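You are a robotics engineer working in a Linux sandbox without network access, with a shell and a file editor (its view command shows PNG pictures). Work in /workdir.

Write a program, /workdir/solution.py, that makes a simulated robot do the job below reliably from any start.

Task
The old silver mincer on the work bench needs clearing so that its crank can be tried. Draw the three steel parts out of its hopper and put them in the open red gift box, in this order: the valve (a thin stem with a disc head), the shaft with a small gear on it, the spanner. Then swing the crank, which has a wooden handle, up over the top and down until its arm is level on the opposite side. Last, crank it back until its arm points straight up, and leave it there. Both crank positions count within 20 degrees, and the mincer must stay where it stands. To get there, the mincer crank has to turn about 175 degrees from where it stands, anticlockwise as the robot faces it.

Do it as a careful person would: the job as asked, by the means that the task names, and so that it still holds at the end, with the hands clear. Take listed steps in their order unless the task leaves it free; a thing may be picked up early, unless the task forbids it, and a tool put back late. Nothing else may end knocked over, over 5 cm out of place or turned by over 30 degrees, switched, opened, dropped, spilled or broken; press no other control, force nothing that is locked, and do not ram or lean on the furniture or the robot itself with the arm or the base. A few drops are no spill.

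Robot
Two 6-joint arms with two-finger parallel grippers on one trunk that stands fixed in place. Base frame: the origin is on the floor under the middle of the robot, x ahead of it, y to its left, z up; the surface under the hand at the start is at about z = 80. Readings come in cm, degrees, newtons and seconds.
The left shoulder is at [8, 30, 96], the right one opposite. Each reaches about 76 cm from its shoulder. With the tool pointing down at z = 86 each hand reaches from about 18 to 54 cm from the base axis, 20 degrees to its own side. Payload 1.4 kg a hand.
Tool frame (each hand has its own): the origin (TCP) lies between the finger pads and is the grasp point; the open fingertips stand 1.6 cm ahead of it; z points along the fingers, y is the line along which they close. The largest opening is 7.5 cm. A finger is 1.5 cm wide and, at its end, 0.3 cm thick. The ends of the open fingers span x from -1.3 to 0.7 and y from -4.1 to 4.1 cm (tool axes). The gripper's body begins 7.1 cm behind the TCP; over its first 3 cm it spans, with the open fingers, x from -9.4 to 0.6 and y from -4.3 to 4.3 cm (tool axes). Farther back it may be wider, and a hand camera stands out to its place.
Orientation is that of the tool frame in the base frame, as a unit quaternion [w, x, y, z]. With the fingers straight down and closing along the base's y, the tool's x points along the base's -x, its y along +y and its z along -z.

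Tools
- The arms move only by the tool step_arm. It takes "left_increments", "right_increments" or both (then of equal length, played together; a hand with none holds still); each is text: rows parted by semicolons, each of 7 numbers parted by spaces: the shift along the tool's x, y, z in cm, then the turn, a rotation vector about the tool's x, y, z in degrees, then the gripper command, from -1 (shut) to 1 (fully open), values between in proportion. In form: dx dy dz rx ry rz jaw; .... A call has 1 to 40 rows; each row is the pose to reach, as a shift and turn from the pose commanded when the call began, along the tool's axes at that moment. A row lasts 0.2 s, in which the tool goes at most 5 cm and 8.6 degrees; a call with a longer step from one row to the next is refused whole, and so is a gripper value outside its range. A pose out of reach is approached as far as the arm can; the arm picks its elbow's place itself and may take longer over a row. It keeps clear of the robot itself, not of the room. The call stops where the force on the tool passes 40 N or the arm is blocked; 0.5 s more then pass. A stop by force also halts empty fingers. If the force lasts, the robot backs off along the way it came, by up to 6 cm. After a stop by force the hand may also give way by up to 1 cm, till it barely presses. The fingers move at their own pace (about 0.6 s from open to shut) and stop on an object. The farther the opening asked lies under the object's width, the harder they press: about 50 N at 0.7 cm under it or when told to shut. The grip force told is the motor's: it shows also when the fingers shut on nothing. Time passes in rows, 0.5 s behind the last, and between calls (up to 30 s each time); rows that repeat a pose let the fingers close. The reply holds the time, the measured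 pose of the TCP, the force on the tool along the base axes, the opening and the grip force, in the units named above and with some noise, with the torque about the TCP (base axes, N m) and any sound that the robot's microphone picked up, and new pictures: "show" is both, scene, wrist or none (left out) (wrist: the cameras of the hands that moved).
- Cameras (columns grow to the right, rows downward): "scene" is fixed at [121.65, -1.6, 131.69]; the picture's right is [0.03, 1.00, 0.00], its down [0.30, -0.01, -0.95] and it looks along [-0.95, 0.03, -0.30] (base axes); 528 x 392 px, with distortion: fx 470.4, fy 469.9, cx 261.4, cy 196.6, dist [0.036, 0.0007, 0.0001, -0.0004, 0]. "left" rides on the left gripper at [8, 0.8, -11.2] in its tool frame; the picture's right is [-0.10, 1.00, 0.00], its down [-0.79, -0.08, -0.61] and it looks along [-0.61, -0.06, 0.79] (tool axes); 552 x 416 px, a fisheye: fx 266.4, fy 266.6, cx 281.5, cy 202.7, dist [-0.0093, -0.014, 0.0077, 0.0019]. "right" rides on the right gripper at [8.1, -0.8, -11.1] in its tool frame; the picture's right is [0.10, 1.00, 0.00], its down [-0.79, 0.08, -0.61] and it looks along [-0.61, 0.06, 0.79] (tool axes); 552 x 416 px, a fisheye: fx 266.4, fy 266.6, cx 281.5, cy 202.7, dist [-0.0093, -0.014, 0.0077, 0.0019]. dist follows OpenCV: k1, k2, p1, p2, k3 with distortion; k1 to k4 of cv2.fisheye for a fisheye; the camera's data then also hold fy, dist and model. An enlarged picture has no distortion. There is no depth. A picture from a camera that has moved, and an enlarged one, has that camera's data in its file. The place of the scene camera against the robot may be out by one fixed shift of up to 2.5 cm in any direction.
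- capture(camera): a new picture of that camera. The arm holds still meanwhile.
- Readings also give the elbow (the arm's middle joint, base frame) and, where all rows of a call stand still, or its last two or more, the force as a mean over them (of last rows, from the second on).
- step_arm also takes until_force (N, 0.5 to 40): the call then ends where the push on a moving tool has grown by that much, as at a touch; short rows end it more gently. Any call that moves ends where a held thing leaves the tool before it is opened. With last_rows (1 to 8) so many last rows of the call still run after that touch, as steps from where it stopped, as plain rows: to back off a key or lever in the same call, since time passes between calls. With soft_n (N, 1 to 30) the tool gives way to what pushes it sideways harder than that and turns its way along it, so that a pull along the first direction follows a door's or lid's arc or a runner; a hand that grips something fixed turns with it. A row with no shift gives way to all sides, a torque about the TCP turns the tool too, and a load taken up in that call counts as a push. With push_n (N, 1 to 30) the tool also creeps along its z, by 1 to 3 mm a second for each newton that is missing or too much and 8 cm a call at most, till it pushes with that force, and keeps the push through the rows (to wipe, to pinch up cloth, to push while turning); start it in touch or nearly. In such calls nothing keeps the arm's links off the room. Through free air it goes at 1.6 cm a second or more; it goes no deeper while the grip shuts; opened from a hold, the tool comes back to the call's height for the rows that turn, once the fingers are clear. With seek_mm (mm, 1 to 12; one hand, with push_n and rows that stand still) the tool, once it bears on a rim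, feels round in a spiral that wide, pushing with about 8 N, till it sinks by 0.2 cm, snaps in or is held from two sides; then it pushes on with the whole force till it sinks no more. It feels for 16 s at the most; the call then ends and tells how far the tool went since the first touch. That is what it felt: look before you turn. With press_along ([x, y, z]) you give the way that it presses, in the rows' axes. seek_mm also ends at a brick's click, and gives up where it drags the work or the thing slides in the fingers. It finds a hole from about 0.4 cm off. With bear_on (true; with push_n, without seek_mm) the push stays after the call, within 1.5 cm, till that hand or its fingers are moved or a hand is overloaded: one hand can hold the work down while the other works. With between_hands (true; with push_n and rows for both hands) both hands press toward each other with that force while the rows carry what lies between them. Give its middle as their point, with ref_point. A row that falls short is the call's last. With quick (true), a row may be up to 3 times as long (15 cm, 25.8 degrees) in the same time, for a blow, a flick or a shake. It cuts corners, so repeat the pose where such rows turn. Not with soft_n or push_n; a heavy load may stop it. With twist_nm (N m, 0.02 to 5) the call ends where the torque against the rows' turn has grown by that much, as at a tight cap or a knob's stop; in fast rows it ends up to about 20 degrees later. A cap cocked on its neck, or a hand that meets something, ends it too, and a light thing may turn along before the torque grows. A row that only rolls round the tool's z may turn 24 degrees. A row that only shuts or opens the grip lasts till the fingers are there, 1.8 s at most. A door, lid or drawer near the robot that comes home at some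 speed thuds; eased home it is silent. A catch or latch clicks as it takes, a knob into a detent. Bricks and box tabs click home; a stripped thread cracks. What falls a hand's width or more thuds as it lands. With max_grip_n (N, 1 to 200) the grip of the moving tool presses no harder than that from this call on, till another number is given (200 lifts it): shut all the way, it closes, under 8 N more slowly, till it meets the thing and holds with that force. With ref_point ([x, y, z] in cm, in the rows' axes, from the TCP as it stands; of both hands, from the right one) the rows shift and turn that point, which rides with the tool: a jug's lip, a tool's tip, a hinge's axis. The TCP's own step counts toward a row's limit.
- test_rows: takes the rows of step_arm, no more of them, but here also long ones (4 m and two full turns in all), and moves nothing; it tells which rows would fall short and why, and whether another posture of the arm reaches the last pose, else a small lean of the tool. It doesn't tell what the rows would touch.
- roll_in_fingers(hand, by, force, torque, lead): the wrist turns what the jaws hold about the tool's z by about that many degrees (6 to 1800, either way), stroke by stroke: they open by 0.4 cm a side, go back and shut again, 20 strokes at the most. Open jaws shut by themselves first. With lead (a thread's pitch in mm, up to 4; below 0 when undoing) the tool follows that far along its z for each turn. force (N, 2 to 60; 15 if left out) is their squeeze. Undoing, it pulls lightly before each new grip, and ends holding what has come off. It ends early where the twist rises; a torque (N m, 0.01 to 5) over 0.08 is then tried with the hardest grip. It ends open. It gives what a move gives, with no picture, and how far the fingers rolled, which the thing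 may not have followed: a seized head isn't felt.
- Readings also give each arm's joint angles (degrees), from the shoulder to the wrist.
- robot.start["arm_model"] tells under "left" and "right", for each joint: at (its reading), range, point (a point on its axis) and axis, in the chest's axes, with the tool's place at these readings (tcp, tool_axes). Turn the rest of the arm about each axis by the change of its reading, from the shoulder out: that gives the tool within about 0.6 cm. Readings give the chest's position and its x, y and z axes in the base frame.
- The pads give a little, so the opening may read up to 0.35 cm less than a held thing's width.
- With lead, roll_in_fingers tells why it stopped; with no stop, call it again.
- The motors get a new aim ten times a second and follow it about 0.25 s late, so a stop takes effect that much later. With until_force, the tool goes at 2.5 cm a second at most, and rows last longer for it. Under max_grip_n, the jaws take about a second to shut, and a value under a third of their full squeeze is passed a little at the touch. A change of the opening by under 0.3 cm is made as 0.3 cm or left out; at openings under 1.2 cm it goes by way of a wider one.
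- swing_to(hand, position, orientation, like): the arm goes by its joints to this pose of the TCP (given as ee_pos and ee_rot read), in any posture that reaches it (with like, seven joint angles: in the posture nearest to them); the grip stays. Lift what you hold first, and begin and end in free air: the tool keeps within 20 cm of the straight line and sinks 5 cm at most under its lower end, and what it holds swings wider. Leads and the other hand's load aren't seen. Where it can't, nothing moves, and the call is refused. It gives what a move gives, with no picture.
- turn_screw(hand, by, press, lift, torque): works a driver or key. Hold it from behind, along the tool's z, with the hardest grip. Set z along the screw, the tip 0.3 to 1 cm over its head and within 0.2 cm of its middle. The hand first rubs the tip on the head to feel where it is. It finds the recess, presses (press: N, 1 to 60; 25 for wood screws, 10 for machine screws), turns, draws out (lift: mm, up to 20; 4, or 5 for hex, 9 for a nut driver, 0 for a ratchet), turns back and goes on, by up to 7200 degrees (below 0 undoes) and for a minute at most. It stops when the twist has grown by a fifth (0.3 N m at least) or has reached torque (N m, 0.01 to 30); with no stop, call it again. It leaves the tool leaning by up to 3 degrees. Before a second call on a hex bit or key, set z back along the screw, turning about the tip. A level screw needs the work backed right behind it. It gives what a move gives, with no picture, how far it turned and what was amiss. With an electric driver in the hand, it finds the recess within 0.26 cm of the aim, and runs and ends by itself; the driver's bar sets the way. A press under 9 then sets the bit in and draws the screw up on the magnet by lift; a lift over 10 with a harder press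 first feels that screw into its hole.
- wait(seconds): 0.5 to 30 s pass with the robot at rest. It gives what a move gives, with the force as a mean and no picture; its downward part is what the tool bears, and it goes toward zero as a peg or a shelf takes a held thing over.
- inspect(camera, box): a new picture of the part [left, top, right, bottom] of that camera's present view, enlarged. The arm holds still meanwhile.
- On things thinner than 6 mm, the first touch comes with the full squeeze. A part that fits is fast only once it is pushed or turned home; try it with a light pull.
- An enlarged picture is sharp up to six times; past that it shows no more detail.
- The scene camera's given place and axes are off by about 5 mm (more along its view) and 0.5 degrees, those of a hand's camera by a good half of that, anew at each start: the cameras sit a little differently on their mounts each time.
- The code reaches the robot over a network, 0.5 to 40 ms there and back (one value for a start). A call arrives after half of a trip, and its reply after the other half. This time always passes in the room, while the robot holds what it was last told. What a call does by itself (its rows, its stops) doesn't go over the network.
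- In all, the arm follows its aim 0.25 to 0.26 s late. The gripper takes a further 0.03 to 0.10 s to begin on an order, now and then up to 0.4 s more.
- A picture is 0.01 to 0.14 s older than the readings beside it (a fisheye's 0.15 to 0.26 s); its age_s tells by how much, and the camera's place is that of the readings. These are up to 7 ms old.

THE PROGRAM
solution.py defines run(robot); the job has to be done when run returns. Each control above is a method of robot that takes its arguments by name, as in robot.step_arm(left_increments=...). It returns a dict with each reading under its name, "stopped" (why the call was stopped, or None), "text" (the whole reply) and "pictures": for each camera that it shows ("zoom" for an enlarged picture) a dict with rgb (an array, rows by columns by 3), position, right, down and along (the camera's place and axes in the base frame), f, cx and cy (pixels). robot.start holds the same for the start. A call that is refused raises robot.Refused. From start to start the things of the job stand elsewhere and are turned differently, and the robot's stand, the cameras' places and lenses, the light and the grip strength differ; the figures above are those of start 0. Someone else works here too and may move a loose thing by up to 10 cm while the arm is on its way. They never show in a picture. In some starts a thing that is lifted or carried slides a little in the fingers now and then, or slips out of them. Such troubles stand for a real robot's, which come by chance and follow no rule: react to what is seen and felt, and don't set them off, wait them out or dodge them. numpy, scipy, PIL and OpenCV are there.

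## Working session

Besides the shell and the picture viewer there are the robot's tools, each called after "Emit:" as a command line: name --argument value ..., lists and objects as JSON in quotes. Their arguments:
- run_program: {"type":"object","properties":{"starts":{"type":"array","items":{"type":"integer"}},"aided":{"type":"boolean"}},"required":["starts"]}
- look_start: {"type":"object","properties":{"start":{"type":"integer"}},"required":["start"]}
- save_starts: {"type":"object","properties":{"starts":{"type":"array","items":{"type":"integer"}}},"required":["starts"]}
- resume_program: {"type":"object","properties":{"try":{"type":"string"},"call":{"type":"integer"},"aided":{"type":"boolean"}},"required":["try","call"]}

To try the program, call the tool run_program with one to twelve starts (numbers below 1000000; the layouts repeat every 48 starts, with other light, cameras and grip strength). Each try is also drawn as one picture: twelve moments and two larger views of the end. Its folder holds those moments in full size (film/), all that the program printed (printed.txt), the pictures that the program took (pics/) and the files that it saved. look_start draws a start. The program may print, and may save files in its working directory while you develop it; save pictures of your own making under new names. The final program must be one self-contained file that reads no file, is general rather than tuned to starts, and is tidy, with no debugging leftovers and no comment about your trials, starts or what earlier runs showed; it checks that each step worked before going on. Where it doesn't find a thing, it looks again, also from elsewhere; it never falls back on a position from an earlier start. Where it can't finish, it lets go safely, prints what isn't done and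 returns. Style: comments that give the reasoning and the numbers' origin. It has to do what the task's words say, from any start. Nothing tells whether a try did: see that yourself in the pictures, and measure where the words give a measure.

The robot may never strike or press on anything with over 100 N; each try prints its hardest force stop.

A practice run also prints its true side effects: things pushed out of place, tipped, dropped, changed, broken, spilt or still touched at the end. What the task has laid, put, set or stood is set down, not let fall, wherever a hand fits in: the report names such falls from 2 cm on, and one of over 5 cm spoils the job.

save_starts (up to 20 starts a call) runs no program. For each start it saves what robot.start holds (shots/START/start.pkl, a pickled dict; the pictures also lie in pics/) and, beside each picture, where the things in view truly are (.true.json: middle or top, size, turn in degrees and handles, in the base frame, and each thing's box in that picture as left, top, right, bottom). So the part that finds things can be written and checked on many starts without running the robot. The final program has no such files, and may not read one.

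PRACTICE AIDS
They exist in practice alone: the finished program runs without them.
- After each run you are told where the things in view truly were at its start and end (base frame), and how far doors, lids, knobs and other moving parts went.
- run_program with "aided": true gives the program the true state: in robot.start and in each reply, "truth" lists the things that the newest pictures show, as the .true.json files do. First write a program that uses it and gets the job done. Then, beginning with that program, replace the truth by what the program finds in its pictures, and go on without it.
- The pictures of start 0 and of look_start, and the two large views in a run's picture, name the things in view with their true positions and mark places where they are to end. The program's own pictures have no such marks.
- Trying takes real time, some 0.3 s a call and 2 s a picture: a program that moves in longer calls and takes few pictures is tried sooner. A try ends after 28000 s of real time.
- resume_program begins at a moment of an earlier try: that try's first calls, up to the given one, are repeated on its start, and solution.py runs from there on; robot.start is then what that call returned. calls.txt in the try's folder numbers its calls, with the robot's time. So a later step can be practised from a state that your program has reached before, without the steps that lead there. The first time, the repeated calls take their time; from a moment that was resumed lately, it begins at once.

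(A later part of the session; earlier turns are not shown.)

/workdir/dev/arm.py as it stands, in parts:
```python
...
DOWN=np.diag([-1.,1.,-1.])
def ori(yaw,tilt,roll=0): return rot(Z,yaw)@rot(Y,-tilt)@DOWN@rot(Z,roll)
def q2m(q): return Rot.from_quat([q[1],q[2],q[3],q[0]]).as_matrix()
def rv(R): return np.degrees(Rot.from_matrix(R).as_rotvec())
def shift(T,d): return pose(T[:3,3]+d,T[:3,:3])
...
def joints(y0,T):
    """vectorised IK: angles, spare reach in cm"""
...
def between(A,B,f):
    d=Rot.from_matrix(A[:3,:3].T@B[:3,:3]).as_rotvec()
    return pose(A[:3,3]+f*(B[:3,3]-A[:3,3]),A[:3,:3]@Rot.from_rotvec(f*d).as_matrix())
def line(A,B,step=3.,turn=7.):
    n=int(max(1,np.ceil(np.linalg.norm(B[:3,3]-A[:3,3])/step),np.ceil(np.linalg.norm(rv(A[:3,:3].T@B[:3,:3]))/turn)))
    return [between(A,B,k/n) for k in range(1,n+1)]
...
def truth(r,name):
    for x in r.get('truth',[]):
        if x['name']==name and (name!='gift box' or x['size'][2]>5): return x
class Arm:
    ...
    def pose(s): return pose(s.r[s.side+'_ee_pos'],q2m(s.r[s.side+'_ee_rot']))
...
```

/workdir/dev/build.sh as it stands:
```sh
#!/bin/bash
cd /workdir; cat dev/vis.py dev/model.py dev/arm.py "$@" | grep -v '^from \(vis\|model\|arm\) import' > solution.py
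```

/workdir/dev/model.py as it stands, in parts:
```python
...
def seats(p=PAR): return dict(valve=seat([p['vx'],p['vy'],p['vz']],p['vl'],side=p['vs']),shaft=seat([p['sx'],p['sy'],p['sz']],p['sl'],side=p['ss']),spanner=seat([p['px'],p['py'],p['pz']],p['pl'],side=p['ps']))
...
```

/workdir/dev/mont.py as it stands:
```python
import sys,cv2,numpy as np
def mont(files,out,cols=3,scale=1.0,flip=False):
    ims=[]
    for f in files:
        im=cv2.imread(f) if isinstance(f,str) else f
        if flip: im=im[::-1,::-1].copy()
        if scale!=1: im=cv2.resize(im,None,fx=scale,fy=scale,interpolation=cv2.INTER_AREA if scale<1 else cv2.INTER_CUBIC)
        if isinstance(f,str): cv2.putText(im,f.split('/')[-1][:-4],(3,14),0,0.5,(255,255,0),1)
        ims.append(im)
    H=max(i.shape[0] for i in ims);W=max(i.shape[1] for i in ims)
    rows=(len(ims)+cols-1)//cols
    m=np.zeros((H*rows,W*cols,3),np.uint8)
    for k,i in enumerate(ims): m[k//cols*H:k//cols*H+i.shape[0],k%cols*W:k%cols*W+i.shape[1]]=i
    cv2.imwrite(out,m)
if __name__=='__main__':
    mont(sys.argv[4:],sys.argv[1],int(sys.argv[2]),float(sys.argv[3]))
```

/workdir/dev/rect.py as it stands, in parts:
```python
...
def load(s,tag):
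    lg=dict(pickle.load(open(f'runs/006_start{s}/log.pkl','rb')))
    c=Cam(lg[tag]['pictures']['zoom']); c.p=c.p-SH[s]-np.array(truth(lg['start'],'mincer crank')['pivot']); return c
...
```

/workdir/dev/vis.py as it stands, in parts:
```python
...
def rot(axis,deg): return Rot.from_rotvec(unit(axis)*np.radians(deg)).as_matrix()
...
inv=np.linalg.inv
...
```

Emit:
run_program --starts '[3,16,22]' --aided true

```text
start 3: the program ran to its end; ended at 46 s after 62 calls; force stops 0; side effects: none; picture: runs/007_start3/film.png
truly, at the start (base frame, cm): engine valve middle [63.3, 5.3, 97.8], turned 65.0 degrees; gift box middle [54.0, -19.4, 84.8], turned 82.0 degrees; pinion shaft middle [59.8, 1.8, 98.0], turned 65.0 degrees; old spanner middle [62.0, 5.2, 97.5], turned 65.0 degrees; mincer crank middle [52.6, -6.6, 91.9], turned to -56.8 degrees (shut 0.0, open 360.0); strap drawer middle [55.7, -30.0, 66.9], slid to 0.0 (shut 0.0, open 32.0); tag drawer middle [55.7, 20.5, 66.9], slid to 0.0 (shut 0.0, open 32.0); ribbon bracelet middle [67.5, 29.0, 81.1], turned -90.0 degrees; leather key fob middle [70.0, -25.9, 80.3], turned -90.0 degrees; brown fob key ring middle [70.0, -21.8, 80.3], turned to -0.1 degrees (shut -120.0, open 120.0); mincer ornament middle [65.8, 4.9, 87.8], turned 90.0 degrees; sponge middle [70.0, 45.0, 81.6]; care card middle [68.5, -12.2, 80.1], turned -90.0 degrees; mincer ring nut middle [67.3, 5.1, 90.7], turned to 0.0 degrees (shut 0.0, open 120.0); leather key fob middle [76.5, -25.9, 80.3], turned -90.0 degrees; ribbon bracelet middle [77.5, -35.0, 81.2], turned -90.0 degrees
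truly, at the end (base frame, cm): engine valve middle [63.3, 5.3, 97.8], turned 65.0 degrees; gift box middle [54.0, -19.4, 84.8], turned 82.0 degrees; pinion shaft middle [59.8, 1.8, 98.0], turned 65.0 degrees; old spanner middle [62.0, 5.2, 97.5], turned 65.0 degrees; mincer crank middle [52.6, -6.6, 91.9], turned to -56.8 degrees (shut 0.0, open 360.0); mincer ornament middle [65.8, 4.9, 87.8], turned 90.0 degrees; mincer ring nut middle [67.3, 5.1, 90.7], turned to 0.0 degrees (shut 0.0, open 120.0); care card middle [68.5, -12.2, 80.1], turned -90.0 degrees; brown fob key ring middle [70.0, -21.8, 80.3], turned to -0.1 degrees (shut -120.0, open 120.0); brown fob rivet middle [70.0, -24.5, 81.0], slid to 0.0 (shut 0.0, open 0.3); leather key fob middle [70.0, -25.9, 80.3], turned -90.0 degrees
truly, parts that move: mincer crank turns from 0 (shut) to 360 (open) degrees: -56.8 at the start, -56.8 to -56.8 on the way, -56.8 at the end; strap drawer slides from 0 (shut) to 320 (open) mm: 0 at the start, 0 to 0 on the way, 0 at the end; tag drawer slides from 0 (shut) to 320 (open) mm: 0 at the start, 0 to 0 on the way, 0 at the end; brown fob key ring turns from -120 (shut) to 120 (open) degrees: -0.1 at the start, -0.1 to -0.1 on the way, -0.1 at the end; mincer ring nut turns from 0 (shut) to 120 (open) degrees: 0 at the start, 0 to 0 on the way, 0 at the end; brown fob rivet slides from 0 (shut) to 3 (open) mm: 0 at the start, 0 to 0 on the way, 0 at the end; teal fob key ring turns from -120 (shut) to 120 (open) degrees: -0.1 at the start, -0.1 to -0.1 on the way, -0.1 at the end; teal fob rivet slides from 0 (shut) to 3 (open) mm: 0 at the start, 0 to 0 on the way, 0 at the end
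1.1 left [37.8 29.7 96.5] [([-0.14, -0.07, -0.51], np.float64(0.8))] F [-0.6  0.3 -2.4] w 7.5
2.3 right [ 37.8 -30.3  96.5] [([0.02, -0.03, -0.5], np.float64(0.8))] F [ 0.   0.  -2.8] w 7.5
3.8 right [ 40. -30. 108.] [([-0.08, -0.03, -0.16], np.float64(0.5))] F [ 4.8 -0.5  1.8] w 7.5
5.8 left [ 44.  17. 108.] [([-0.04, 0.18, 0.05], np.float64(0.5))] F [ 1.   1.  -1.9] w 7.5
grip right 3.5 3.5 0.0 [ 2.3 -1.1 -0.4]
grip right 0 0.0 46.3 [ 0.6  1.  -1.3]
grip right 7.5 7.46 0.2 [-1.2 -0.4 -1.7]
11.1 left [ 50.2   9.1 103.7] [([0.15, 0.0, 1.53], np.float64(2.1)), ([0.15, -0.06, 0.0], np.float64(0.4))] F [0.1 0.1 1.8] w 7.5
13.2 left [ 51.2  -0.9 105.7] [([-0.16, 0.17, -0.54], np.float64(0.9)), ([-0.02, 0.06, -0.15], np.float64(0.5))] F [-4.9  2.6 -2.2] w 7.5
15.8 left [ 51.2  15.1 102.7] [([0.5, -0.34, -0.58], np.float64(0.5)), ([0.12, -0.05, 0.2], np.float64(0.5))] F [ 6.9 -0.4  1.5] w 7.5
20.7 left [ 57.9  10.3 102.3] [([-0.37, 0.17, 0.88], np.float64(0.5)), ([-0.09, 0.04, -0.56], np.float64(0.6)), ([-0.09, 0.02, -0.51], np.float64(0.5)), ([0.05, -0.03, -0.2], np.float64(0.4)), ([0.06, 0.0, -0.03], np.float64(0.2))] F [ 0.2  0.2 -0.8] w 7.5
24.0 left [ 53.1   4.1 100.9] [([0.3, -0.22, 0.2], np.float64(0.1)), ([0.02, -0.1, -0.26], np.float64(0.4)), ([0.04, 0.11, 0.08], np.float64(0.5))] F [ 2.6 -1.7  1.3] w 7.5
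26.9 left [ 55.9   8.7 100.7] [([-0.39, 0.08, 0.3], np.float64(0.7)), ([-0.16, -0.02, 0.42], np.float64(0.6)), ([-0.02, 0.01, -0.0], np.float64(0.1))] F [-3.2  1.   0.7] w 7.5
29.3 left [ 40.  22. 108.] [([0.41, -0.36, -0.7], np.float64(1.0))] F [ 2.3 -0.6  0.9] w 7.5
30.9 right [ 42. -20. 110.] [([-0.07, -0.12, 0.29], np.float64(0.5))] F [ 4.5 -0.1  3.6] w 7.46
32.5 right [ 47.2  -8.9 106.7] [([-0.28, -0.02, 0.05], np.float64(0.2))] F [-2.2 -1.4 -0.8] w 7.46
33.9 right [ 43.2  -0.9 104.7] [([0.09, 0.09, -0.12], np.float64(0.8))] F [2.2 1.4 1.2] w 7.46
35.5 right [ 38. -12. 106.] [([0.08, 0.19, 0.37], np.float64(0.8))] F [3.7 2.6 2.4] w 7.46
37.7 left [ 44.   0. 110.] [([-0.34, 0.46, 0.52], np.float64(0.6))] F [-2.3  2.  -0.4] w 3.01
40.7 left [ 44.   0. 110.] [([0.05, -0.27, 0.56], np.float64(1.2))] F [ 0.7 -0.9  2.1] w 3.01
45.6 left [ 44.   0. 110.] [([0.03, 0.12, -0.47], np.float64(1.0))] F [-5.1  3.1 -4.6] w 3.01

start 16: the program ran to its end; ended at 48 s after 64 calls; force stops 0; side effects: none; picture: runs/007_start16/film.png
truly, at the start (base frame, cm): engine valve middle [73.3, 0.3, 97.8], turned 65.0 degrees; gift box middle [62.6, -42.8, 84.8], turned 89.0 degrees; pinion shaft middle [69.8, -3.2, 98.0], turned 65.0 degrees; old spanner middle [72.0, 0.2, 97.5], turned 65.0 degrees; mincer crank middle [62.6, -11.6, 91.9], turned to -56.8 degrees (shut 0.0, open 360.0); strap drawer middle [65.7, -35.0, 66.9], slid to 0.0 (shut 0.0, open 32.0); tag drawer middle [65.7, 15.5, 66.9], slid to 0.0 (shut 0.0, open 32.0); ribbon bracelet middle [77.5, 24.0, 81.1], turned -90.0 degrees; leather key fob middle [80.0, -30.9, 80.3], turned -90.0 degrees; care card middle [78.5, -17.2, 80.1], turned -90.0 degrees; sponge middle [80.0, 40.0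, 81.6]; mincer ornament middle [75.8, -0.1, 87.8], turned 90.0 degrees
truly, at the end (base frame, cm): engine valve middle [73.3, 0.3, 97.8], turned 65.0 degrees; gift box middle [62.6, -42.8, 84.8], turned 89.0 degrees; pinion shaft middle [69.8, -3.2, 98.0], turned 65.0 degrees; old spanner middle [72.0, 0.2, 97.5], turned 65.0 degrees; mincer crank middle [62.6, -11.6, 91.9], turned to -56.8 degrees (shut 0.0, open 360.0); mincer ornament middle [75.8, -0.1, 87.8], turned 90.0 degrees; mincer ring nut middle [77.3, 0.1, 90.7], turned to 0.0 degrees (shut 0.0, open 120.0)
truly, parts that move: mincer crank turns from 0 (shut) to 360 (open) degrees: -56.8 at the start, -56.8 to -56.8 on the way, -56.8 at the end; strap drawer slides from 0 (shut) to 320 (open) mm: 0 at the start, 0 to 0 on the way, 0 at the end; tag drawer slides from 0 (shut) to 320 (open) mm: 0 at the start, 0 to 0 on the way, 0 at the end; mincer ring nut turns from 0 (shut) to 120 (open) degrees: 0 at the start, 0 to 0 on the way, 0 at the end; brown fob key ring turns from -120 (shut) to 120 (open) degrees: -0.1 at the start, -0.1 to -0.1 on the way, -0.1 at the end; brown fob rivet slides from 0 (shut) to 3 (open) mm: 0 at the start, 0 to 0 on the way, 0 at the end; teal fob key ring turns from -120 (shut) to 120 (open) degrees: -0.1 at the start, -0.1 to -0.1 on the way, -0.1 at the end; teal fob rivet slides from 0 (shut) to 3 (open) mm: 0 at the start, 0 to 0 on the way, 0 at the end
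1.2 left [37.9 30.2 96.5] [([-0.04, 0.12, -0.64], np.float64(1.0))] F [-3.8 -0.3 -3.6] w 7.5
2.3 right [ 37.7 -30.2  96.4] [([-0.03, 0.02, -0.58], np.float64(0.9))] F [-4.3 -1.  -2.3] w 7.5
3.8 right [ 40. -30. 108.] [([-0.41, -0.14, 0.09], np.float64(0.2))] F [-2.5 -0.4 -4.1] w 7.5
5.7 left [ 44.  17. 108.] [([-0.22, -0.25, 0.23], np.float64(0.3))] F [-2.6  2.  -3.6] w 7.5
grip right 3.5 3.51 0.1 [-0.6 -0.9 -2.3]
grip right 0 0.0 43.4 [-1.7 -0.8 -2.9]
grip right 7.5 7.46 0.1 [ 0.3 -0.2 -0.7]
12.3 left [ 60.2   4.1 103.7] [([-0.1, 0.14, 0.8], np.float64(1.2)), ([0.13, -0.06, 0.3], np.float64(0.6)), ([0.12, 0.07, 0.2], np.float64(0.5))] F [-10.4   4.3  -3.5] w 7.5
16.1 left [ 61.2  -5.9 105.7] [([0.12, -0.04, 0.54], np.float64(0.6)), ([-0.23, 0.04, -2.45], np.float64(3.4)), ([0.07, -0.14, 0.47], np.float64(1.0)), ([0.02, 0.01, 0.02], np.float64(0.1))] F [11.2 -5.8  3.4] w 7.5
18.6 left [ 61.2  10.1 102.7] [([0.19, -0.18, 0.4], np.float64(0.3)), ([-0.01, 0.04, -0.12], np.float64(0.2))] F [ 7.1 -1.6  1.9] w 7.5
22.7 left [ 67.9   5.3 102.3] [([-0.45, 0.31, 1.21], np.float64(1.5)), ([-0.1, -0.01, -0.56], np.float64(0.2)), ([0.06, -0.14, 0.24], np.float64(0.4)), ([0.09, -0.05, 0.03], np.float64(0.2))] F [-4.2  1.4 -0.4] w 7.5
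26.2 left [ 63.1  -0.9 100.9] [([0.32, -0.19, -1.34], np.float64(1.9)), ([0.11, 0.12, 0.2], np.float64(0.4)), ([-0.07, 0.07, -0.0], np.float64(0.4))] F [ 8.5 -4.9 -1.3] w 7.5
29.1 left [ 65.9   3.7 100.7] [([-0.5, 0.06, 0.28], np.float64(0.3)), ([-0.03, -0.12, 1.26], np.float64(1.1)), ([0.07, -0.09, 0.01], np.float64(0.3))] F [-0.9 -0.5  1.6] w 7.5
31.9 left [ 40.  22. 108.] [([0.28, 0.24, -0.81], np.float64(0.8))] F [ 0.2 -0.8 -3.1] w 7.5
33.4 right [ 42. -20. 110.] [([0.17, 0.2, 0.65], np.float64(0.5))] F [3.7 0.5 4.9] w 7.46
35.1 right [ 57.2 -13.9 106.7] [([-0.38, 0.1, 0.03], np.float64(0.3))] F [-10.1  -0.7  -5.5] w 7.46
36.3 right [ 53.2  -5.9 104.7] [([0.43, 0.02, -0.28], np.float64(0.9))] F [6.1 2.6 2.5] w 7.46
38.1 right [ 38. -12. 106.] [([0.2, 0.14, 0.18], np.float64(1.1))] F [4.6 1.1 2.6] w 7.46
40.2 left [ 44.   0. 110.] [([-0.1, 0.33, 0.36], np.float64(0.5))] F [-2.9  2.9 -0.4] w 3.04
43.4 left [ 44.   0. 110.] [([-0.07, -0.4, 0.57], np.float64(1.1))] F [ 0.1 -0.2  3.3] w 3.04
48.3 left [ 44.   0. 110.] [([-0.02, 0.24, -0.25], np.float64(0.7))] F [-6.3  2.9 -3.3] w 3.04

start 22: the program ran to its end; ended at 48 s after 62 calls; force stops 0; side effects: none; picture: runs/007_start22/film.png
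truly, at the start (base frame, cm): engine valve middle [73.3, 10.3, 97.8], turned 65.0 degrees; gift box middle [69.2, -24.9, 84.8], turned 168.0 degrees; pinion shaft middle [69.8, 6.8, 98.0], turned 65.0 degrees; old spanner middle [72.0, 10.2, 97.5], turned 65.0 degrees; mincer crank middle [62.6, -1.6, 91.9], turned to -56.8 degrees (shut 0.0, open 360.0); strap drawer middle [65.7, -25.0, 66.9], slid to 0.0 (shut 0.0, open 32.0); tag drawer middle [65.7, 25.5, 66.9], slid to 0.0 (shut 0.0, open 32.0); mincer ornament middle [75.8, 9.9, 87.8], turned 90.0 degrees; ribbon bracelet middle [77.5, 34.0, 81.1], turned -90.0 degrees; leather key fob middle [80.0, -20.9, 80.3], turned -90.0 degrees; mincer ring nut middle [77.3, 10.1, 90.7], turned to 0.0 degrees (shut 0.0, open 120.0)
truly, at the end (base frame, cm): engine valve middle [73.3, 10.3, 97.8], turned 65.0 degrees; gift box middle [69.2, -24.9, 84.8], turned 168.0 degrees; pinion shaft middle [69.8, 6.8, 98.0], turned 65.0 degrees; old spanner middle [72.0, 10.2, 97.5], turned 65.0 degrees; mincer crank middle [62.6, -1.6, 91.9], turned to -56.8 degrees (shut 0.0, open 360.0); mincer ornament middle [75.8, 9.9, 87.8], turned 90.0 degrees; mincer ring nut middle [77.3, 10.1, 90.7], turned to 0.0 degrees (shut 0.0, open 120.0)
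truly, parts that move: mincer crank turns from 0 (shut) to 360 (open) degrees: -56.8 at the start, -56.8 to -56.8 on the way, -56.8 at the end; strap drawer slides from 0 (shut) to 320 (open) mm: 0 at the start, 0 to 0 on the way, 0 at the end; tag drawer slides from 0 (shut) to 320 (open) mm: 0 at the start, 0 to 0 on the way, 0 at the end; mincer ring nut turns from 0 (shut) to 120 (open) degrees: 0 at the start, 0 to 0 on the way, 0 at the end; brown fob key ring turns from -120 (shut) to 120 (open) degrees: -0.1 at the start, -0.1 to -0.1 on the way, -0.1 at the end; teal fob key ring turns from -120 (shut) to 120 (open) degrees: -0.1 at the start, -0.1 to -0.1 on the way, -0.1 at the end; brown fob rivet slides from 0 (shut) to 3 (open) mm: 0 at the start, 0 to 0 on the way, 0 at the end; teal fob rivet slides from 0 (shut) to 3 (open) mm: 0 at the start, 0 to 0 on the way, 0 at the end
1.2 left [37.6 30.  96.8] [([0.03, 0.1, -0.67], np.float64(0.8))] F [-3.1 -0.6 -3.6] w 7.51
2.3 right [ 37.7 -30.   96.4] [([-0.19, -0.03, -0.51], np.float64(0.9))] F [-0.3  0.4 -2. ] w 7.51
3.8 right [ 40. -30. 108.] [([-0.16, 0.08, 0.09], np.float64(0.6))] F [-1.4  0.7 -3.1] w 7.51
5.8 left [ 44.  17. 108.] [([-0.34, -0.09, -0.06], np.float64(0.8))] F [ 1.1  1.  -0.8] w 7.51
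grip right 3.5 3.51 0.0 [ 2.4 -0.7  0.8]
grip right 0 0.0 44.8 [ 0.3 -0.6 -0.6]
grip right 7.5 7.51 0.0 [-0.5 -1.1 -0.4]
12.1 left [ 60.2  14.1 103.7] [([-0.22, -0.04, 1.11], np.float64(0.9)), ([0.24, -0.07, 0.9], np.float64(1.5)), ([0.09, -0.08, -0.08], np.float64(0.4))] F [-2.8  0.6 -0.8] w 7.51
14.5 left [ 61.2   4.1 105.7] [([0.16, 0.26, -0.07], np.float64(1.0)), ([0.12, 0.06, -0.12], np.float64(0.2))] F [ 2.6 -1.9  1.7] w 7.51
17.0 left [ 61.2  20.1 102.7] [([0.61, -0.03, -0.87], np.float64(0.6)), ([0.09, 0.05, -0.1], np.float64(0.4))] F [10.5 -0.9  1.8] w 7.51
22.1 left [ 67.9  15.3 102.3] [([-0.77, 0.03, 1.41], np.float64(1.2)), ([-0.15, 0.09, -0.95], np.float64(1.1)), ([0.03, -0.05, -0.37], np.float64(0.3)), ([0.05, -0.08, -0.17], np.float64(0.1)), ([0.12, -0.04, -0.03], np.float64(0.3))] F [-1.9 -0.2 -1.7] w 7.51
24.7 left [ 63.1   9.1 100.9] [([0.1, -0.4, -0.01], np.float64(0.6)), ([0.05, -0.0, -0.03], np.float64(0.2))] F [ 2.4 -2.   0.2] w 7.51
27.6 left [ 65.9  13.7 100.7] [([-0.23, 0.32, 0.92], np.float64(1.5)), ([0.0, 0.17, 0.17], np.float64(0.3)), ([-0.05, -0.04, -0.08], np.float64(0.1))] F [-5.1  1.5  0.9] w 7.51
30.2 left [ 40.  22. 108.] [([0.48, -0.31, -0.55], np.float64(1.4))] F [ 1.4  0.4 -1.2] w 7.51
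31.7 right [ 42. -20. 110.] [([0.26, -0.07, -0.05], np.float64(0.5))] F [ 5.  -0.8  4.5] w 7.51
34.0 right [ 57.2  -3.9 106.7] [([-0.5, 0.03, 0.82], np.float64(0.8))] F [-11.3  -4.9  -5.6] w 7.51
35.4 right [ 53.2   4.1 104.7] [([0.35, -0.02, -0.8], np.float64(1.5))] F [-0.5 -1.1 -1.1] w 7.51
37.7 right [ 38. -12. 106.] [([0.01, 0.3, 0.67], np.float64(1.3))] F [2.1 1.3 1.9] w 7.51
39.8 left [ 44.   0. 110.] [([-0.36, 0.36, 0.63], np.float64(0.9))] F [-1.4  2.5  0.7] w 2.96
42.9 left [ 44.   0. 110.] [([0.06, -0.16, 0.19], np.float64(1.2))] F [ 0.1 -1.4  4. ] w 2.96
47.9 left [ 44.   0. 110.] [([-0.01, 0.16, -0.4], np.float64(0.9))] F [-3.1  0.9 -2.3] w 2.96
```

```bash
cd /workdir; cat > dev/e4.py <<'EOF'
GR=np.array([[0,0,1],[0,1,0],[-1,0,0.]])
def run(robot):
    f=open('out.txt','w')
    piv=np.array(truth(robot.start,'mincer crank')['pivot']); TM=pose(piv); S=seats()
    C=[pose(robot.start['left_ee_pos'],q2m(robot.start['left_ee_rot']))]
    def rep(tag,r):
        T=pose(r['left_ee_pos'],q2m(r['left_ee_rot']))
        print('%5.1f'%r['clock'],tag,(T[:3,3]-C[0][:3,3]).round(2),rv(T[:3,:3]@C[0][:3,:3].T).round(1),r['left_wrist_force'],r['stopped'] or '',file=f,flush=True)
    def go(tag,T,step=3.,turn=7.,waits=2,n=None):
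        path=line(C[0],T,step,turn) if n is None else [between(C[0],T,(1-np.cos(np.pi*k/n))/2) for k in range(1,n+1)]
        text=';'.join(' '.join('%.3f'%x for x in [*D[:3,3],*rv(D[:3,:3]),1]) for D in [inv(C[0])@P for P in path])
        r=robot.step_arm(left_increments=text); C[0]=T; rep(tag,r)
        for _ in range(waits): rep('   wait',robot.wait(seconds=.5))
    go('up',shift(C[0],[-2,0,8]))
    go('survey',pose([44,17,108],ori(-20,35)))
    G=TM@S['valve']@pose([0,0,5],GR); P=G@pose([0,0,-12])
    go('pre',P,waits=5)
    go('same',P)
    for d in ([0,0,-.5],[0,0,-.5],[0,0,.5],[0,0,.5],[0,0,.5],[0,.5,0],[0,-.5,0]): go('step %s'%d,shift(C[0],d),waits=1)
    go('back',P@pose([0,0,-5]),n=10)
    for k in range(5): go('fwd2',C[0]@pose([0,0,2]),n=4,waits=1)
    for k in range(4): go('up1',C[0]@pose([-1,0,0]),n=3,waits=0)
    go('survey',pose([44,17,108],ori(-20,35)),n=20)
    go('pre',P,n=20,waits=3)
EOF
dev/build.sh dev/e4.py
```

```text
(no output)
```

Emit:
run_program --starts '[16]' --aided true

```text
start 16: the program ran to its end; ended at 64 s after 53 calls; force stops 0; side effects: none; picture: runs/008_start16/film.png
truly, at the start (base frame, cm): engine valve middle [73.3, 0.3, 97.8], turned 65.0 degrees; gift box middle [62.6, -42.8, 84.8], turned 89.0 degrees; pinion shaft middle [69.8, -3.2, 98.0], turned 65.0 degrees; old spanner middle [72.0, 0.2, 97.5], turned 65.0 degrees; mincer crank middle [62.6, -11.6, 91.9], turned to -56.8 degrees (shut 0.0, open 360.0); strap drawer middle [65.7, -35.0, 66.9], slid to 0.0 (shut 0.0, open 32.0); tag drawer middle [65.7, 15.5, 66.9], slid to 0.0 (shut 0.0, open 32.0); ribbon bracelet middle [77.5, 24.0, 81.1], turned -90.0 degrees; leather key fob middle [80.0, -30.9, 80.3], turned -90.0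 degrees; care card middle [78.5, -17.2, 80.1], turned -90.0 degrees; sponge middle [80.0, 40.0, 81.6]; mincer ornament middle [75.8, -0.1, 87.8], turned 90.0 degrees
truly, at the end (base frame, cm): engine valve middle [73.3, 0.3, 97.8], turned 65.0 degrees; gift box middle [62.6, -42.8, 84.8], turned 89.0 degrees; pinion shaft middle [69.8, -3.2, 98.0], turned 65.0 degrees; old spanner middle [72.0, 0.2, 97.5], turned 65.0 degrees; mincer crank middle [62.6, -11.6, 91.9], turned to -56.8 degrees (shut 0.0, open 360.0); mincer ornament middle [75.8, -0.1, 87.8], turned 90.0 degrees; mincer ring nut middle [77.3, 0.1, 90.7], turned to 0.0 degrees (shut 0.0, open 120.0); ribbon bracelet middle [77.5, 24.0, 81.1], turned -90.0 degrees; box lid middle [89.2, 21.0, 83.2], turned -86.0 degrees; strap drawer middle [65.7, -35.0, 66.9], slid to 0.0 (shut 0.0, open 32.0); gift box middle [89.2, 21.0, 81.6], turned -86.0 degrees; tag drawer middle [65.7, 15.5, 66.9], slid to 0.0 (shut 0.0, open 32.0); care card middle [78.5, -17.2, 80.1], turned -90.0 degrees; sponge middle [80.0, 40.0, 81.6]; leather key fob middle [80.0, -30.9, 80.3], turned -90.0 degrees; velvet tray middle [100.0, 2.0, 81.1], turned -90.0 degrees
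truly, parts that move: mincer crank turns from 0 (shut) to 360 (open) degrees: -56.8 at the start, -56.8 to -56.8 on the way, -56.8 at the end; strap drawer slides from 0 (shut) to 320 (open) mm: 0 at the start, 0 to 0 on the way, 0 at the end; tag drawer slides from 0 (shut) to 320 (open) mm: 0 at the start, 0 to 0 on the way, 0 at the end; mincer ring nut turns from 0 (shut) to 120 (open) degrees: 0 at the start, 0 to 0 on the way, 0 at the end
```

```bash
cd /workdir; cat runs/008_start16/out.txt
```

```text
  1.1 up [ 0.04  0.11 -0.61] [0.  1.  0.1] [0.2, 0.0, -2.8] 
  2.1    wait [ 0.05  0.1  -0.61] [0.  1.  0.1] [0.6, -0.1, -1.6] 
  3.1    wait [ 0.05  0.11 -0.61] [0.  1.  0.1] [-0.3, -0.8, -1.1] 
  5.1 survey [ 0.05  0.16 -0.86] [0.1 1.6 0.4] [1.7, -0.5, 0.5] 
  6.1    wait [ 0.05  0.14 -0.86] [0.1 1.6 0.4] [1.6, -0.8, -1.4] 
  7.1    wait [ 0.05  0.14 -0.85] [0.1 1.6 0.4] [1.1, 0.1, -1.4] 
  9.5 pre [-0.36  0.17 -0.13] [ 0.4  0.4 -0.2] [-8.1, 2.7, 1.3] 
 10.5    wait [-0.37  0.17 -0.11] [ 0.4  0.3 -0.3] [-5.1, 1.7, 0.5] 
 11.5    wait [-0.36  0.16 -0.1 ] [ 0.4  0.3 -0.3] [-5.1, 1.8, 0.3] 
 12.5    wait [-0.36  0.15 -0.09] [ 0.4  0.3 -0.3] [-4.6, 1.6, 1.4] 
 13.5    wait [-0.36  0.15 -0.09] [ 0.4  0.3 -0.3] [-4.8, 1.8, 0.6] 
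 14.5    wait [-0.35  0.14 -0.08] [ 0.4  0.3 -0.3] [-5.2, 2.5, 0.6] 
 15.3 same [-0.36  0.12 -0.07] [ 0.4  0.3 -0.3] [-4.2, 1.8, 0.5] 
 16.3    wait [-0.36  0.11 -0.06] [ 0.4  0.3 -0.3] [-4.9, 1.3, 0.3] 
 17.3    wait [-0.35  0.11 -0.06] [ 0.4  0.3 -0.3] [-5.1, 1.7, 0.7] 
 18.0 step [0, 0, -0.5] [-0.26  0.11  0.35] [ 0.2 -0.1 -0.4] [-1.9, 0.4, 1.2] 
 19.0    wait [-0.26  0.11  0.35] [ 0.2 -0.1 -0.4] [-2.8, 1.1, 1.6] 
 19.7 step [0, 0, -0.5] [-0.15  0.05  0.54] [ 0.2 -0.4 -0.4] [-1.1, 0.3, 1.3] 
 20.7    wait [-0.16  0.05  0.54] [ 0.2 -0.4 -0.4] [-1.0, 0.6, 1.9] 
 21.4 step [0, 0, 0.5] [-0.16  0.04  0.08] [ 0.2 -0.4 -0.4] [-2.3, 1.8, -0.9] 
 22.4    wait [-0.15  0.05  0.07] [ 0.2 -0.4 -0.4] [-3.8, 1.9, -0.3] 
 23.2 step [0, 0, 0.5] [-0.12  0.11 -0.56] [ 0.3  0.2 -0.4] [-3.4, 0.3, -1.0] 
 24.2    wait [-0.12  0.11 -0.56] [ 0.3  0.2 -0.3] [-1.7, 1.2, -0.1] 
 24.9 step [0, 0, 0.5] [-0.04  0.16 -1.  ] [ 0.4  0.6 -0.3] [-2.4, 0.8, -3.6] 
 25.9    wait [-0.05  0.1  -1.01] [ 0.4  0.5 -0.4] [-1.6, 0.8, -2.3] 
 26.6 step [0, 0.5, 0] [ 0.03 -0.17 -1.01] [ 0.3  0.5 -0.2] [1.8, -1.4, -2.0] 
 27.6    wait [ 0.04 -0.16 -0.99] [ 0.3  0.5 -0.2] [1.6, -1.3, -1.3] 
 28.3 step [0, -0.5, 0] [-0.04  0.09 -1.  ] [ 0.4  0.6 -0.3] [-1.7, 1.5, -2.1] 
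 29.4    wait [-0.04  0.08 -0.98] [ 0.4  0.6 -0.3] [-1.6, 0.5, -1.6] 
 31.9 back [ 0.24 -0.14 -0.81] [ 0.5  0.8 -0.1] [4.2, -1.9, -1.5] 
 32.9    wait [ 0.24 -0.14 -0.81] [ 0.5  0.8 -0.1] [4.1, -1.8, -1.7] 
 33.9    wait [ 0.24 -0.13 -0.81] [ 0.5  0.8 -0.1] [4.0, -2.1, -0.8] 
 35.2 fwd2 [-0.19  0.11  0.32] [ 0.1 -0.5  0.1] [-4.8, 1.9, -0.5] 
 36.2    wait [-0.19  0.11  0.33] [ 0.1 -0.6 -0.1] [-5.2, 0.0, 0.7] 
 37.5 fwd2 [-0.13  0.2   0.45] [ 0.  -0.7 -0.2] [-7.3, 3.4, 0.2] 
 38.5    wait [-0.14  0.2   0.47] [ 0.  -0.7 -0.2] [-4.1, 2.2, -0.5] 
 39.9 fwd2 [-0.12  0.13  0.49] [ 0.  -0.7 -0.2] [-7.5, 1.4, 0.1] 
 40.9    wait [-0.12  0.12  0.51] [-0.  -0.7 -0.1] [-4.2, 1.9, 0.5] 
 42.2 fwd2 [-0.16  0.19  0.52] [ 0.  -0.7 -0.2] [-5.4, 3.4, 0.8] 
 43.2    wait [-0.16  0.18  0.53] [ 0.  -0.7 -0.2] [-4.9, 2.6, 0.2] 
 44.5 fwd2 [-0.15  0.33  0.52] [ 0.  -0.7 -0.2] [-6.5, 2.4, 0.1] 
 45.5    wait [-0.15  0.33  0.54] [ 0.  -0.8 -0.2] [-5.7, 2.7, 0.4] 
 46.6 up1 [-0.17  0.04 -0.16] [ 0.1 -0.2 -0.2] [-4.2, 1.5, -0.8] 
 47.7 up1 [-0.07 -0.17 -0.51] [ 0.2  0.1 -0.1] [-2.2, 0.7, -1.1] 
 48.9 up1 [ 0.08 -0.07 -0.89] [0.4 0.4 0.3] [-0.8, 0.1, -2.2] 
 50.0 up1 [ 0.08 -0.16 -1.45] [0.6 1.  0.2] [-1.1, -0.1, -3.1] 
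 54.5 survey [ 0.28 -0.24 -0.43] [-0.4  0.4  0. ] [2.3, -0.8, 0.0] 
 55.5    wait [ 0.28 -0.24 -0.43] [-0.4  0.4  0. ] [3.0, 0.5, 0.4] 
 56.5    wait [ 0.28 -0.24 -0.42] [-0.4  0.4  0. ] [2.2, -0.5, 0.2] 
 61.0 pre [-0.26  0.16  0.16] [ 0.4  0.3 -0.1] [-4.6, 1.5, 0.5] 
 62.0    wait [-0.26  0.16  0.17] [ 0.4  0.3 -0.1] [-4.6, 1.5, 0.8] 
 63.0    wait [-0.26  0.16  0.17] [ 0.4  0.3 -0.1] [-4.4, 2.3, 1.6] 
 64.0    wait [-0.25  0.15  0.18] [ 0.4  0.3 -0.1] [-4.9, 1.7, 0.3] 
```

```bash
cd /workdir; cat >> dev/arm.py <<'EOF'
def tool_pose(y0,q):
    a1=np.radians(90-q[1]); a2=a1-np.radians(q[2]-13.76); t=np.degrees(a2)+76.29-q[3]; tr=np.radians(t)
    r=2+26.39*np.cos(a1)+25.23*np.cos(a2)+7.4*np.sin(tr); z=96+26.39*np.sin(a1)+25.23*np.sin(a2)-7.4*np.cos(tr)
    Rz=rot(Z,q[0]); R=Rz@rot(Y,-t)@rot(X,q[4])@DOWN@rot(Z,q[5])
    return pose(Rz@[r,0,z]+[6,y0,0]+R@[4.41,0,16.62],R)
EOF
cat > dev/e5.py <<'EOF'
def run(robot):
    rng=np.random.default_rng(1); out=[]
    Y0=dict(left=30,right=-30)
    C={s:pose(robot.start[s+'_ee_pos'],q2m(robot.start[s+'_ee_rot'])) for s in Y0}
    def go(Ts,n=None):
        n=n or max(len(line(C[s],Ts[s])) for s in Ts); kw={}
        for s in Ts:
            kw[s+'_increments']=';'.join(' '.join('%.4f'%x for x in [*D[:3,3],*rv(D[:3,:3]),1]) for D in [inv(C[s])@between(C[s],Ts[s],k/n) for k in range(1,n+1)])
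        r=robot.step_arm(**kw); C.update(Ts)
        out.append({s:(joints(Y0[s],C[s])[0],joints(Y0[s],pose(r[s+'_ee_pos'],q2m(r[s+'_ee_rot'])))[0],r[s+'_joint angles']) for s in Y0})
    go({s:shift(C[s],[-1,0,12]) for s in Y0})
    for p,t in (([42,30,100],10),([48,30,104],40),([58,30,106],70),([72,30,106],90),([45,30,108],90)):
        B={s:pose([p[0],Y0[s],p[2]],ori(0,t)) for s in Y0}; go(B)
        for k in range(8):
            sg=rng.choice([-1,1],6) if k%2==0 else -sg
            go({s:tool_pose(Y0[s],joints(Y0[s],B[s])[0]+2.5*sg) for s in Y0},n=5)
    pickle.dump(out,open('fr.pkl','wb'))
EOF
python3 -c "
import sys; sys.path.insert(0,'dev')
from arm import *
T=pose([55,10,100],ori(-40,60,30)@rot(X,20)); q,s=joints(30,T); print(q,np.abs(tool_pose(30,q)-T).max())"; dev/build.sh dev/e5.py
```

```text
[-14.82555357  27.90958969  76.16780124  35.18719752 -35.30032814
  51.27367746] 2.261479892240459e-11
```

Emit:
run_program --starts '[16,22]'

```text
start 16: the program ran to its end; ended at 71 s after 46 calls; force stops 0; side effects: none; picture: runs/009_start16/film.png
truly, at the start (base frame, cm): engine valve middle [73.3, 0.3, 97.8], turned 65.0 degrees; gift box middle [62.6, -42.8, 84.8], turned 89.0 degrees; pinion shaft middle [69.8, -3.2, 98.0], turned 65.0 degrees; old spanner middle [72.0, 0.2, 97.5], turned 65.0 degrees; mincer crank middle [62.6, -11.6, 91.9], turned to -56.8 degrees (shut 0.0, open 360.0); strap drawer middle [65.7, -35.0, 66.9], slid to 0.0 (shut 0.0, open 32.0); tag drawer middle [65.7, 15.5, 66.9], slid to 0.0 (shut 0.0, open 32.0); ribbon bracelet middle [77.5, 24.0, 81.1], turned -90.0 degrees; leather key fob middle [80.0, -30.9, 80.3], turned -90.0 degrees; care card middle [78.5, -17.2, 80.1], turned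 -90.0 degrees; sponge middle [80.0, 40.0, 81.6]; mincer ornament middle [75.8, -0.1, 87.8], turned 90.0 degrees
truly, at the end (base frame, cm): engine valve middle [73.3, 0.3, 97.8], turned 65.0 degrees; gift box middle [62.6, -42.8, 84.8], turned 89.0 degrees; pinion shaft middle [69.8, -3.2, 98.0], turned 65.0 degrees; old spanner middle [72.0, 0.2, 97.5], turned 65.0 degrees; mincer crank middle [62.6, -11.6, 91.9], turned to -56.8 degrees (shut 0.0, open 360.0)
truly, parts that move: mincer crank turns from 0 (shut) to 360 (open) degrees: -56.8 at the start, -56.8 to -56.8 on the way, -56.8 at the end; strap drawer slides from 0 (shut) to 320 (open) mm: 0 at the start, 0 to 0 on the way, 0 at the end; tag drawer slides from 0 (shut) to 320 (open) mm: 0 at the start, 0 to 0 on the way, 0 at the end; mincer ring nut turns from 0 (shut) to 120 (open) degrees: 0 at the start, 0 to 0 on the way, 0 at the end; cash box key turns from 0 (shut) to 90 (open) degrees: -0 at the start, -0 to -0 on the way, -0 at the end; press lever turns from 0 (shut) to 63 (open) degrees: -0 at the start, -0 to -0 on the way, -0 at the end

start 22: the program ran to its end; ended at 72 s after 46 calls; force stops 0; side effects: none; picture: runs/009_start22/film.png
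truly, at the start (base frame, cm): engine valve middle [73.3, 10.3, 97.8], turned 65.0 degrees; gift box middle [69.2, -24.9, 84.8], turned 168.0 degrees; pinion shaft middle [69.8, 6.8, 98.0], turned 65.0 degrees; old spanner middle [72.0, 10.2, 97.5], turned 65.0 degrees; mincer crank middle [62.6, -1.6, 91.9], turned to -56.8 degrees (shut 0.0, open 360.0); strap drawer middle [65.7, -25.0, 66.9], slid to 0.0 (shut 0.0, open 32.0); tag drawer middle [65.7, 25.5, 66.9], slid to 0.0 (shut 0.0, open 32.0); mincer ornament middle [75.8, 9.9, 87.8], turned 90.0 degrees; ribbon bracelet middle [77.5, 34.0, 81.1], turned -90.0 degrees; leather key fob middle [80.0, -20.9, 80.3], turned -90.0 degrees; mincer ring nut middle [77.3, 10.1, 90.7], turned to 0.0 degrees (shut 0.0, open 120.0)
truly, at the end (base frame, cm): engine valve middle [73.3, 10.3, 97.8], turned 65.0 degrees; gift box middle [69.2, -24.9, 84.8], turned 168.0 degrees; pinion shaft middle [69.8, 6.8, 98.0], turned 65.0 degrees; old spanner middle [72.0, 10.2, 97.5], turned 65.0 degrees; mincer crank middle [62.6, -1.6, 91.9], turned to -56.8 degrees (shut 0.0, open 360.0); mincer ornament middle [75.8, 9.9, 87.8], turned 90.0 degrees; mincer ring nut middle [77.3, 10.1, 90.7], turned to 0.0 degrees (shut 0.0, open 120.0)
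truly, parts that move: mincer crank turns from 0 (shut) to 360 (open) degrees: -56.8 at the start, -56.8 to -56.8 on the way, -56.8 at the end; strap drawer slides from 0 (shut) to 320 (open) mm: 0 at the start, 0 to 0 on the way, 0 at the end; tag drawer slides from 0 (shut) to 320 (open) mm: 0 at the start, 0 to 0 on the way, 0 at the end; mincer ring nut turns from 0 (shut) to 120 (open) degrees: 0 at the start, 0 to 0 on the way, 0 at the end; press lever turns from 0 (shut) to 63 (open) degrees: -0 at the start, -0 to -0 on the way, -0 at the end; press ram slides from 0 (shut) to 30 (open) mm: 0 at the start, 0 to 0 on the way, 0 at the end
```

```bash
cd /workdir; python3 -c "
import pickle,numpy as np
np.set_printoptions(precision=2,suppress=True,linewidth=200)
for st in (16,22):
    o=pickle.load(open(f'runs/009_start{st}/fr.pkl','rb'))
    for s in ('left','right'):
        c=np.array([x[s][0] for x in o]);m=np.array([x[s][1] for x in o]); d=np.diff(c,axis=0,prepend=c[:1]); lead=c-m
        print(st,s)
        for b in range(5):
            i=slice(2+9*b,10+9*b); up=np.where(d[i]>2,lead[i],np.nan); dn=np.where(d[i]<-2,lead[i],np.nan)
            u,w=np.nanmean(up,0),np.nanmean(dn,0)
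            print(' half',(u-w)/2,'mid',(u+w)/2,'sd',np.nanstd(np.r_[up-u,dn-w],0),m[i].mean(0)[1:4].round())
"
```

```text
16 left
 half [0.21 0.6  0.2  0.39 0.47 0.2 ] mid [ 0.01 -0.23  0.07 -0.01 -0.02 -0.05] sd [0.11 0.26 0.26 0.14 0.06 0.12] [21. 75. 75.]
 half [0.22 0.65 0.55 0.56 0.38 0.18] mid [-0.01 -0.22  0.13 -0.21  0.   -0.05] sd [0.07 0.18 0.22 0.12 0.16 0.1 ] [ 7. 91. 43.]
 half [0.23 0.72 0.57 0.7  0.5  0.31] mid [-0.1  -0.06  0.03 -0.17  0.15 -0.05] sd [0.07 0.14 0.34 0.2  0.06 0.15] [  9. 104.  -2.]
 half [0.26 0.96 0.58 0.57 0.52 0.2 ] mid [ 0.11 -0.13  0.06 -0.18 -0.12 -0.08] sd [0.06 0.21 0.24 0.17 0.11 0.09] [ 37.  83. -29.]
 half [0.25 0.32 0.51 0.59 0.49 0.27] mid [-0.19 -0.13 -0.17  0.1   0.13  0.08] sd [0.23 0.05 0.15 0.24 0.31 0.17] [-25. 146. -31.]
16 right
 half [0.11 0.57 0.25 0.32 0.32 0.25] mid [ 0.05 -0.01  0.   -0.11 -0.03  0.07] sd [0.13 0.1  0.2  0.26 0.13 0.16] [20. 75. 75.]
 half [0.24 0.57 0.73 0.55 0.49 0.5 ] mid [ 0.03 -0.12  0.09 -0.3  -0.1  -0.01] sd [0.16 0.18 0.16 0.34 0.17 0.21] [ 6. 91. 43.]
 half [0.14 0.56 0.48 0.39 0.36 0.38] mid [ 0.   -0.05 -0.06  0.03  0.05 -0.03] sd [0.11 0.14 0.19 0.26 0.2  0.08] [  9. 104.  -2.]
 half [0.14 0.67 0.47 0.46 0.26 0.37] mid [-0.04 -0.03 -0.2  -0.19  0.09  0.05] sd [0.04 0.16 0.39 0.39 0.11 0.14] [ 36.  83. -29.]
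 half [-0.01  0.2   0.35  0.38  0.4   0.34] mid [-0.09  0.07 -0.01 -0.4   0.06  0.01] sd [0.13 0.08 0.32 0.39 0.2  0.09] [-25. 146. -31.]
22 left
 half [0.22 0.55 0.35 0.35 0.39 0.23] mid [-0.11 -0.   -0.05 -0.16  0.06 -0.19] sd [0.15 0.17 0.23 0.19 0.1  0.12] [20. 75. 75.]
 half [0.16 0.47 0.5  0.48 0.4  0.38] mid [-0.18  0.14 -0.11 -0.1   0.16 -0.09] sd [0.13 0.16 0.26 0.15 0.16 0.1 ] [ 6. 91. 43.]
 half [0.2  0.6  0.54 0.43 0.37 0.3 ] mid [-0.08  0.03 -0.18 -0.04  0.01 -0.06] sd [0.06 0.06 0.16 0.17 0.13 0.06] [  9. 104.  -2.]
 half [0.21 0.86 0.35 0.42 0.48 0.35] mid [ 0.04 -0.19 -0.05  0.01 -0.08  0.03] sd [0.07 0.2  0.17 0.27 0.18 0.14] [ 37.  83. -29.]
 half [0.14 0.45 0.48 0.35 0.2  0.24] mid [-0.19  0.35 -0.34 -0.23  0.23  0.07] sd [0.14 0.13 0.11 0.28 0.2  0.11] [-25. 146. -31.]
22 right
 half [0.21 0.56 0.19 0.34 0.25 0.24] mid [ 0.07  0.   -0.06 -0.15 -0.11  0.04] sd [0.09 0.2  0.33 0.27 0.1  0.12] [20. 75. 75.]
 half [0.   0.69 0.33 0.42 0.13 0.12] mid [ 0.14 -0.09 -0.16 -0.06 -0.15  0.04] sd [0.08 0.17 0.38 0.26 0.18 0.18] [ 6. 91. 43.]
 half [0.19 0.7  0.6  0.51 0.23 0.28] mid [-0.06  0.02 -0.09 -0.07 -0.01  0.05] sd [0.08 0.15 0.17 0.16 0.07 0.12] [  9. 104.  -2.]
 half [0.2  0.88 0.12 0.47 0.44 0.28] mid [-0.04 -0.18  0.03 -0.14  0.   -0.08] sd [0.21 0.18 0.21 0.22 0.36 0.12] [ 37.  83. -29.]
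 half [0.34 0.36 0.57 0.49 0.11 0.27] mid [ 0.01  0.01 -0.18  0.01  0.02 -0.  ] sd [0.08 0.28 0.23 0.39 0.22 0.12] [-25. 146. -31.]
```

```bash
cd /workdir; cat > dev/show.py <<'EOF'
import sys; sys.path.insert(0,'dev')
import pickle,numpy as np,cv2
from mont import mont
def load(run): return pickle.load(open(f'runs/{run}/log.pkl','rb'))
if __name__=='__main__':
    ims=[]
    for a in sys.argv[3:]:
        run,tags=a.split(':'); lg=load(run)
        for t in tags.split(','):
            for tag,r in lg:
                if tag==t:
                    im=r['pic']['rgb'][::-1,::-1,::-1].copy(); cv2.putText(im,tag,(3,14),0,.5,(255,255,0),1); ims.append(im)
    mont(ims,'dev/m.png',int(sys.argv[1]),float(sys.argv[2]))
EOF
python3 dev/show.py 3 1 007_start3:Rsurvey,Lsurvey,lefttips,Rtips0,Lprevalve,Lzprevalve,RseesL0,RseesL1,RseesL2
```

```text
(no output)
```

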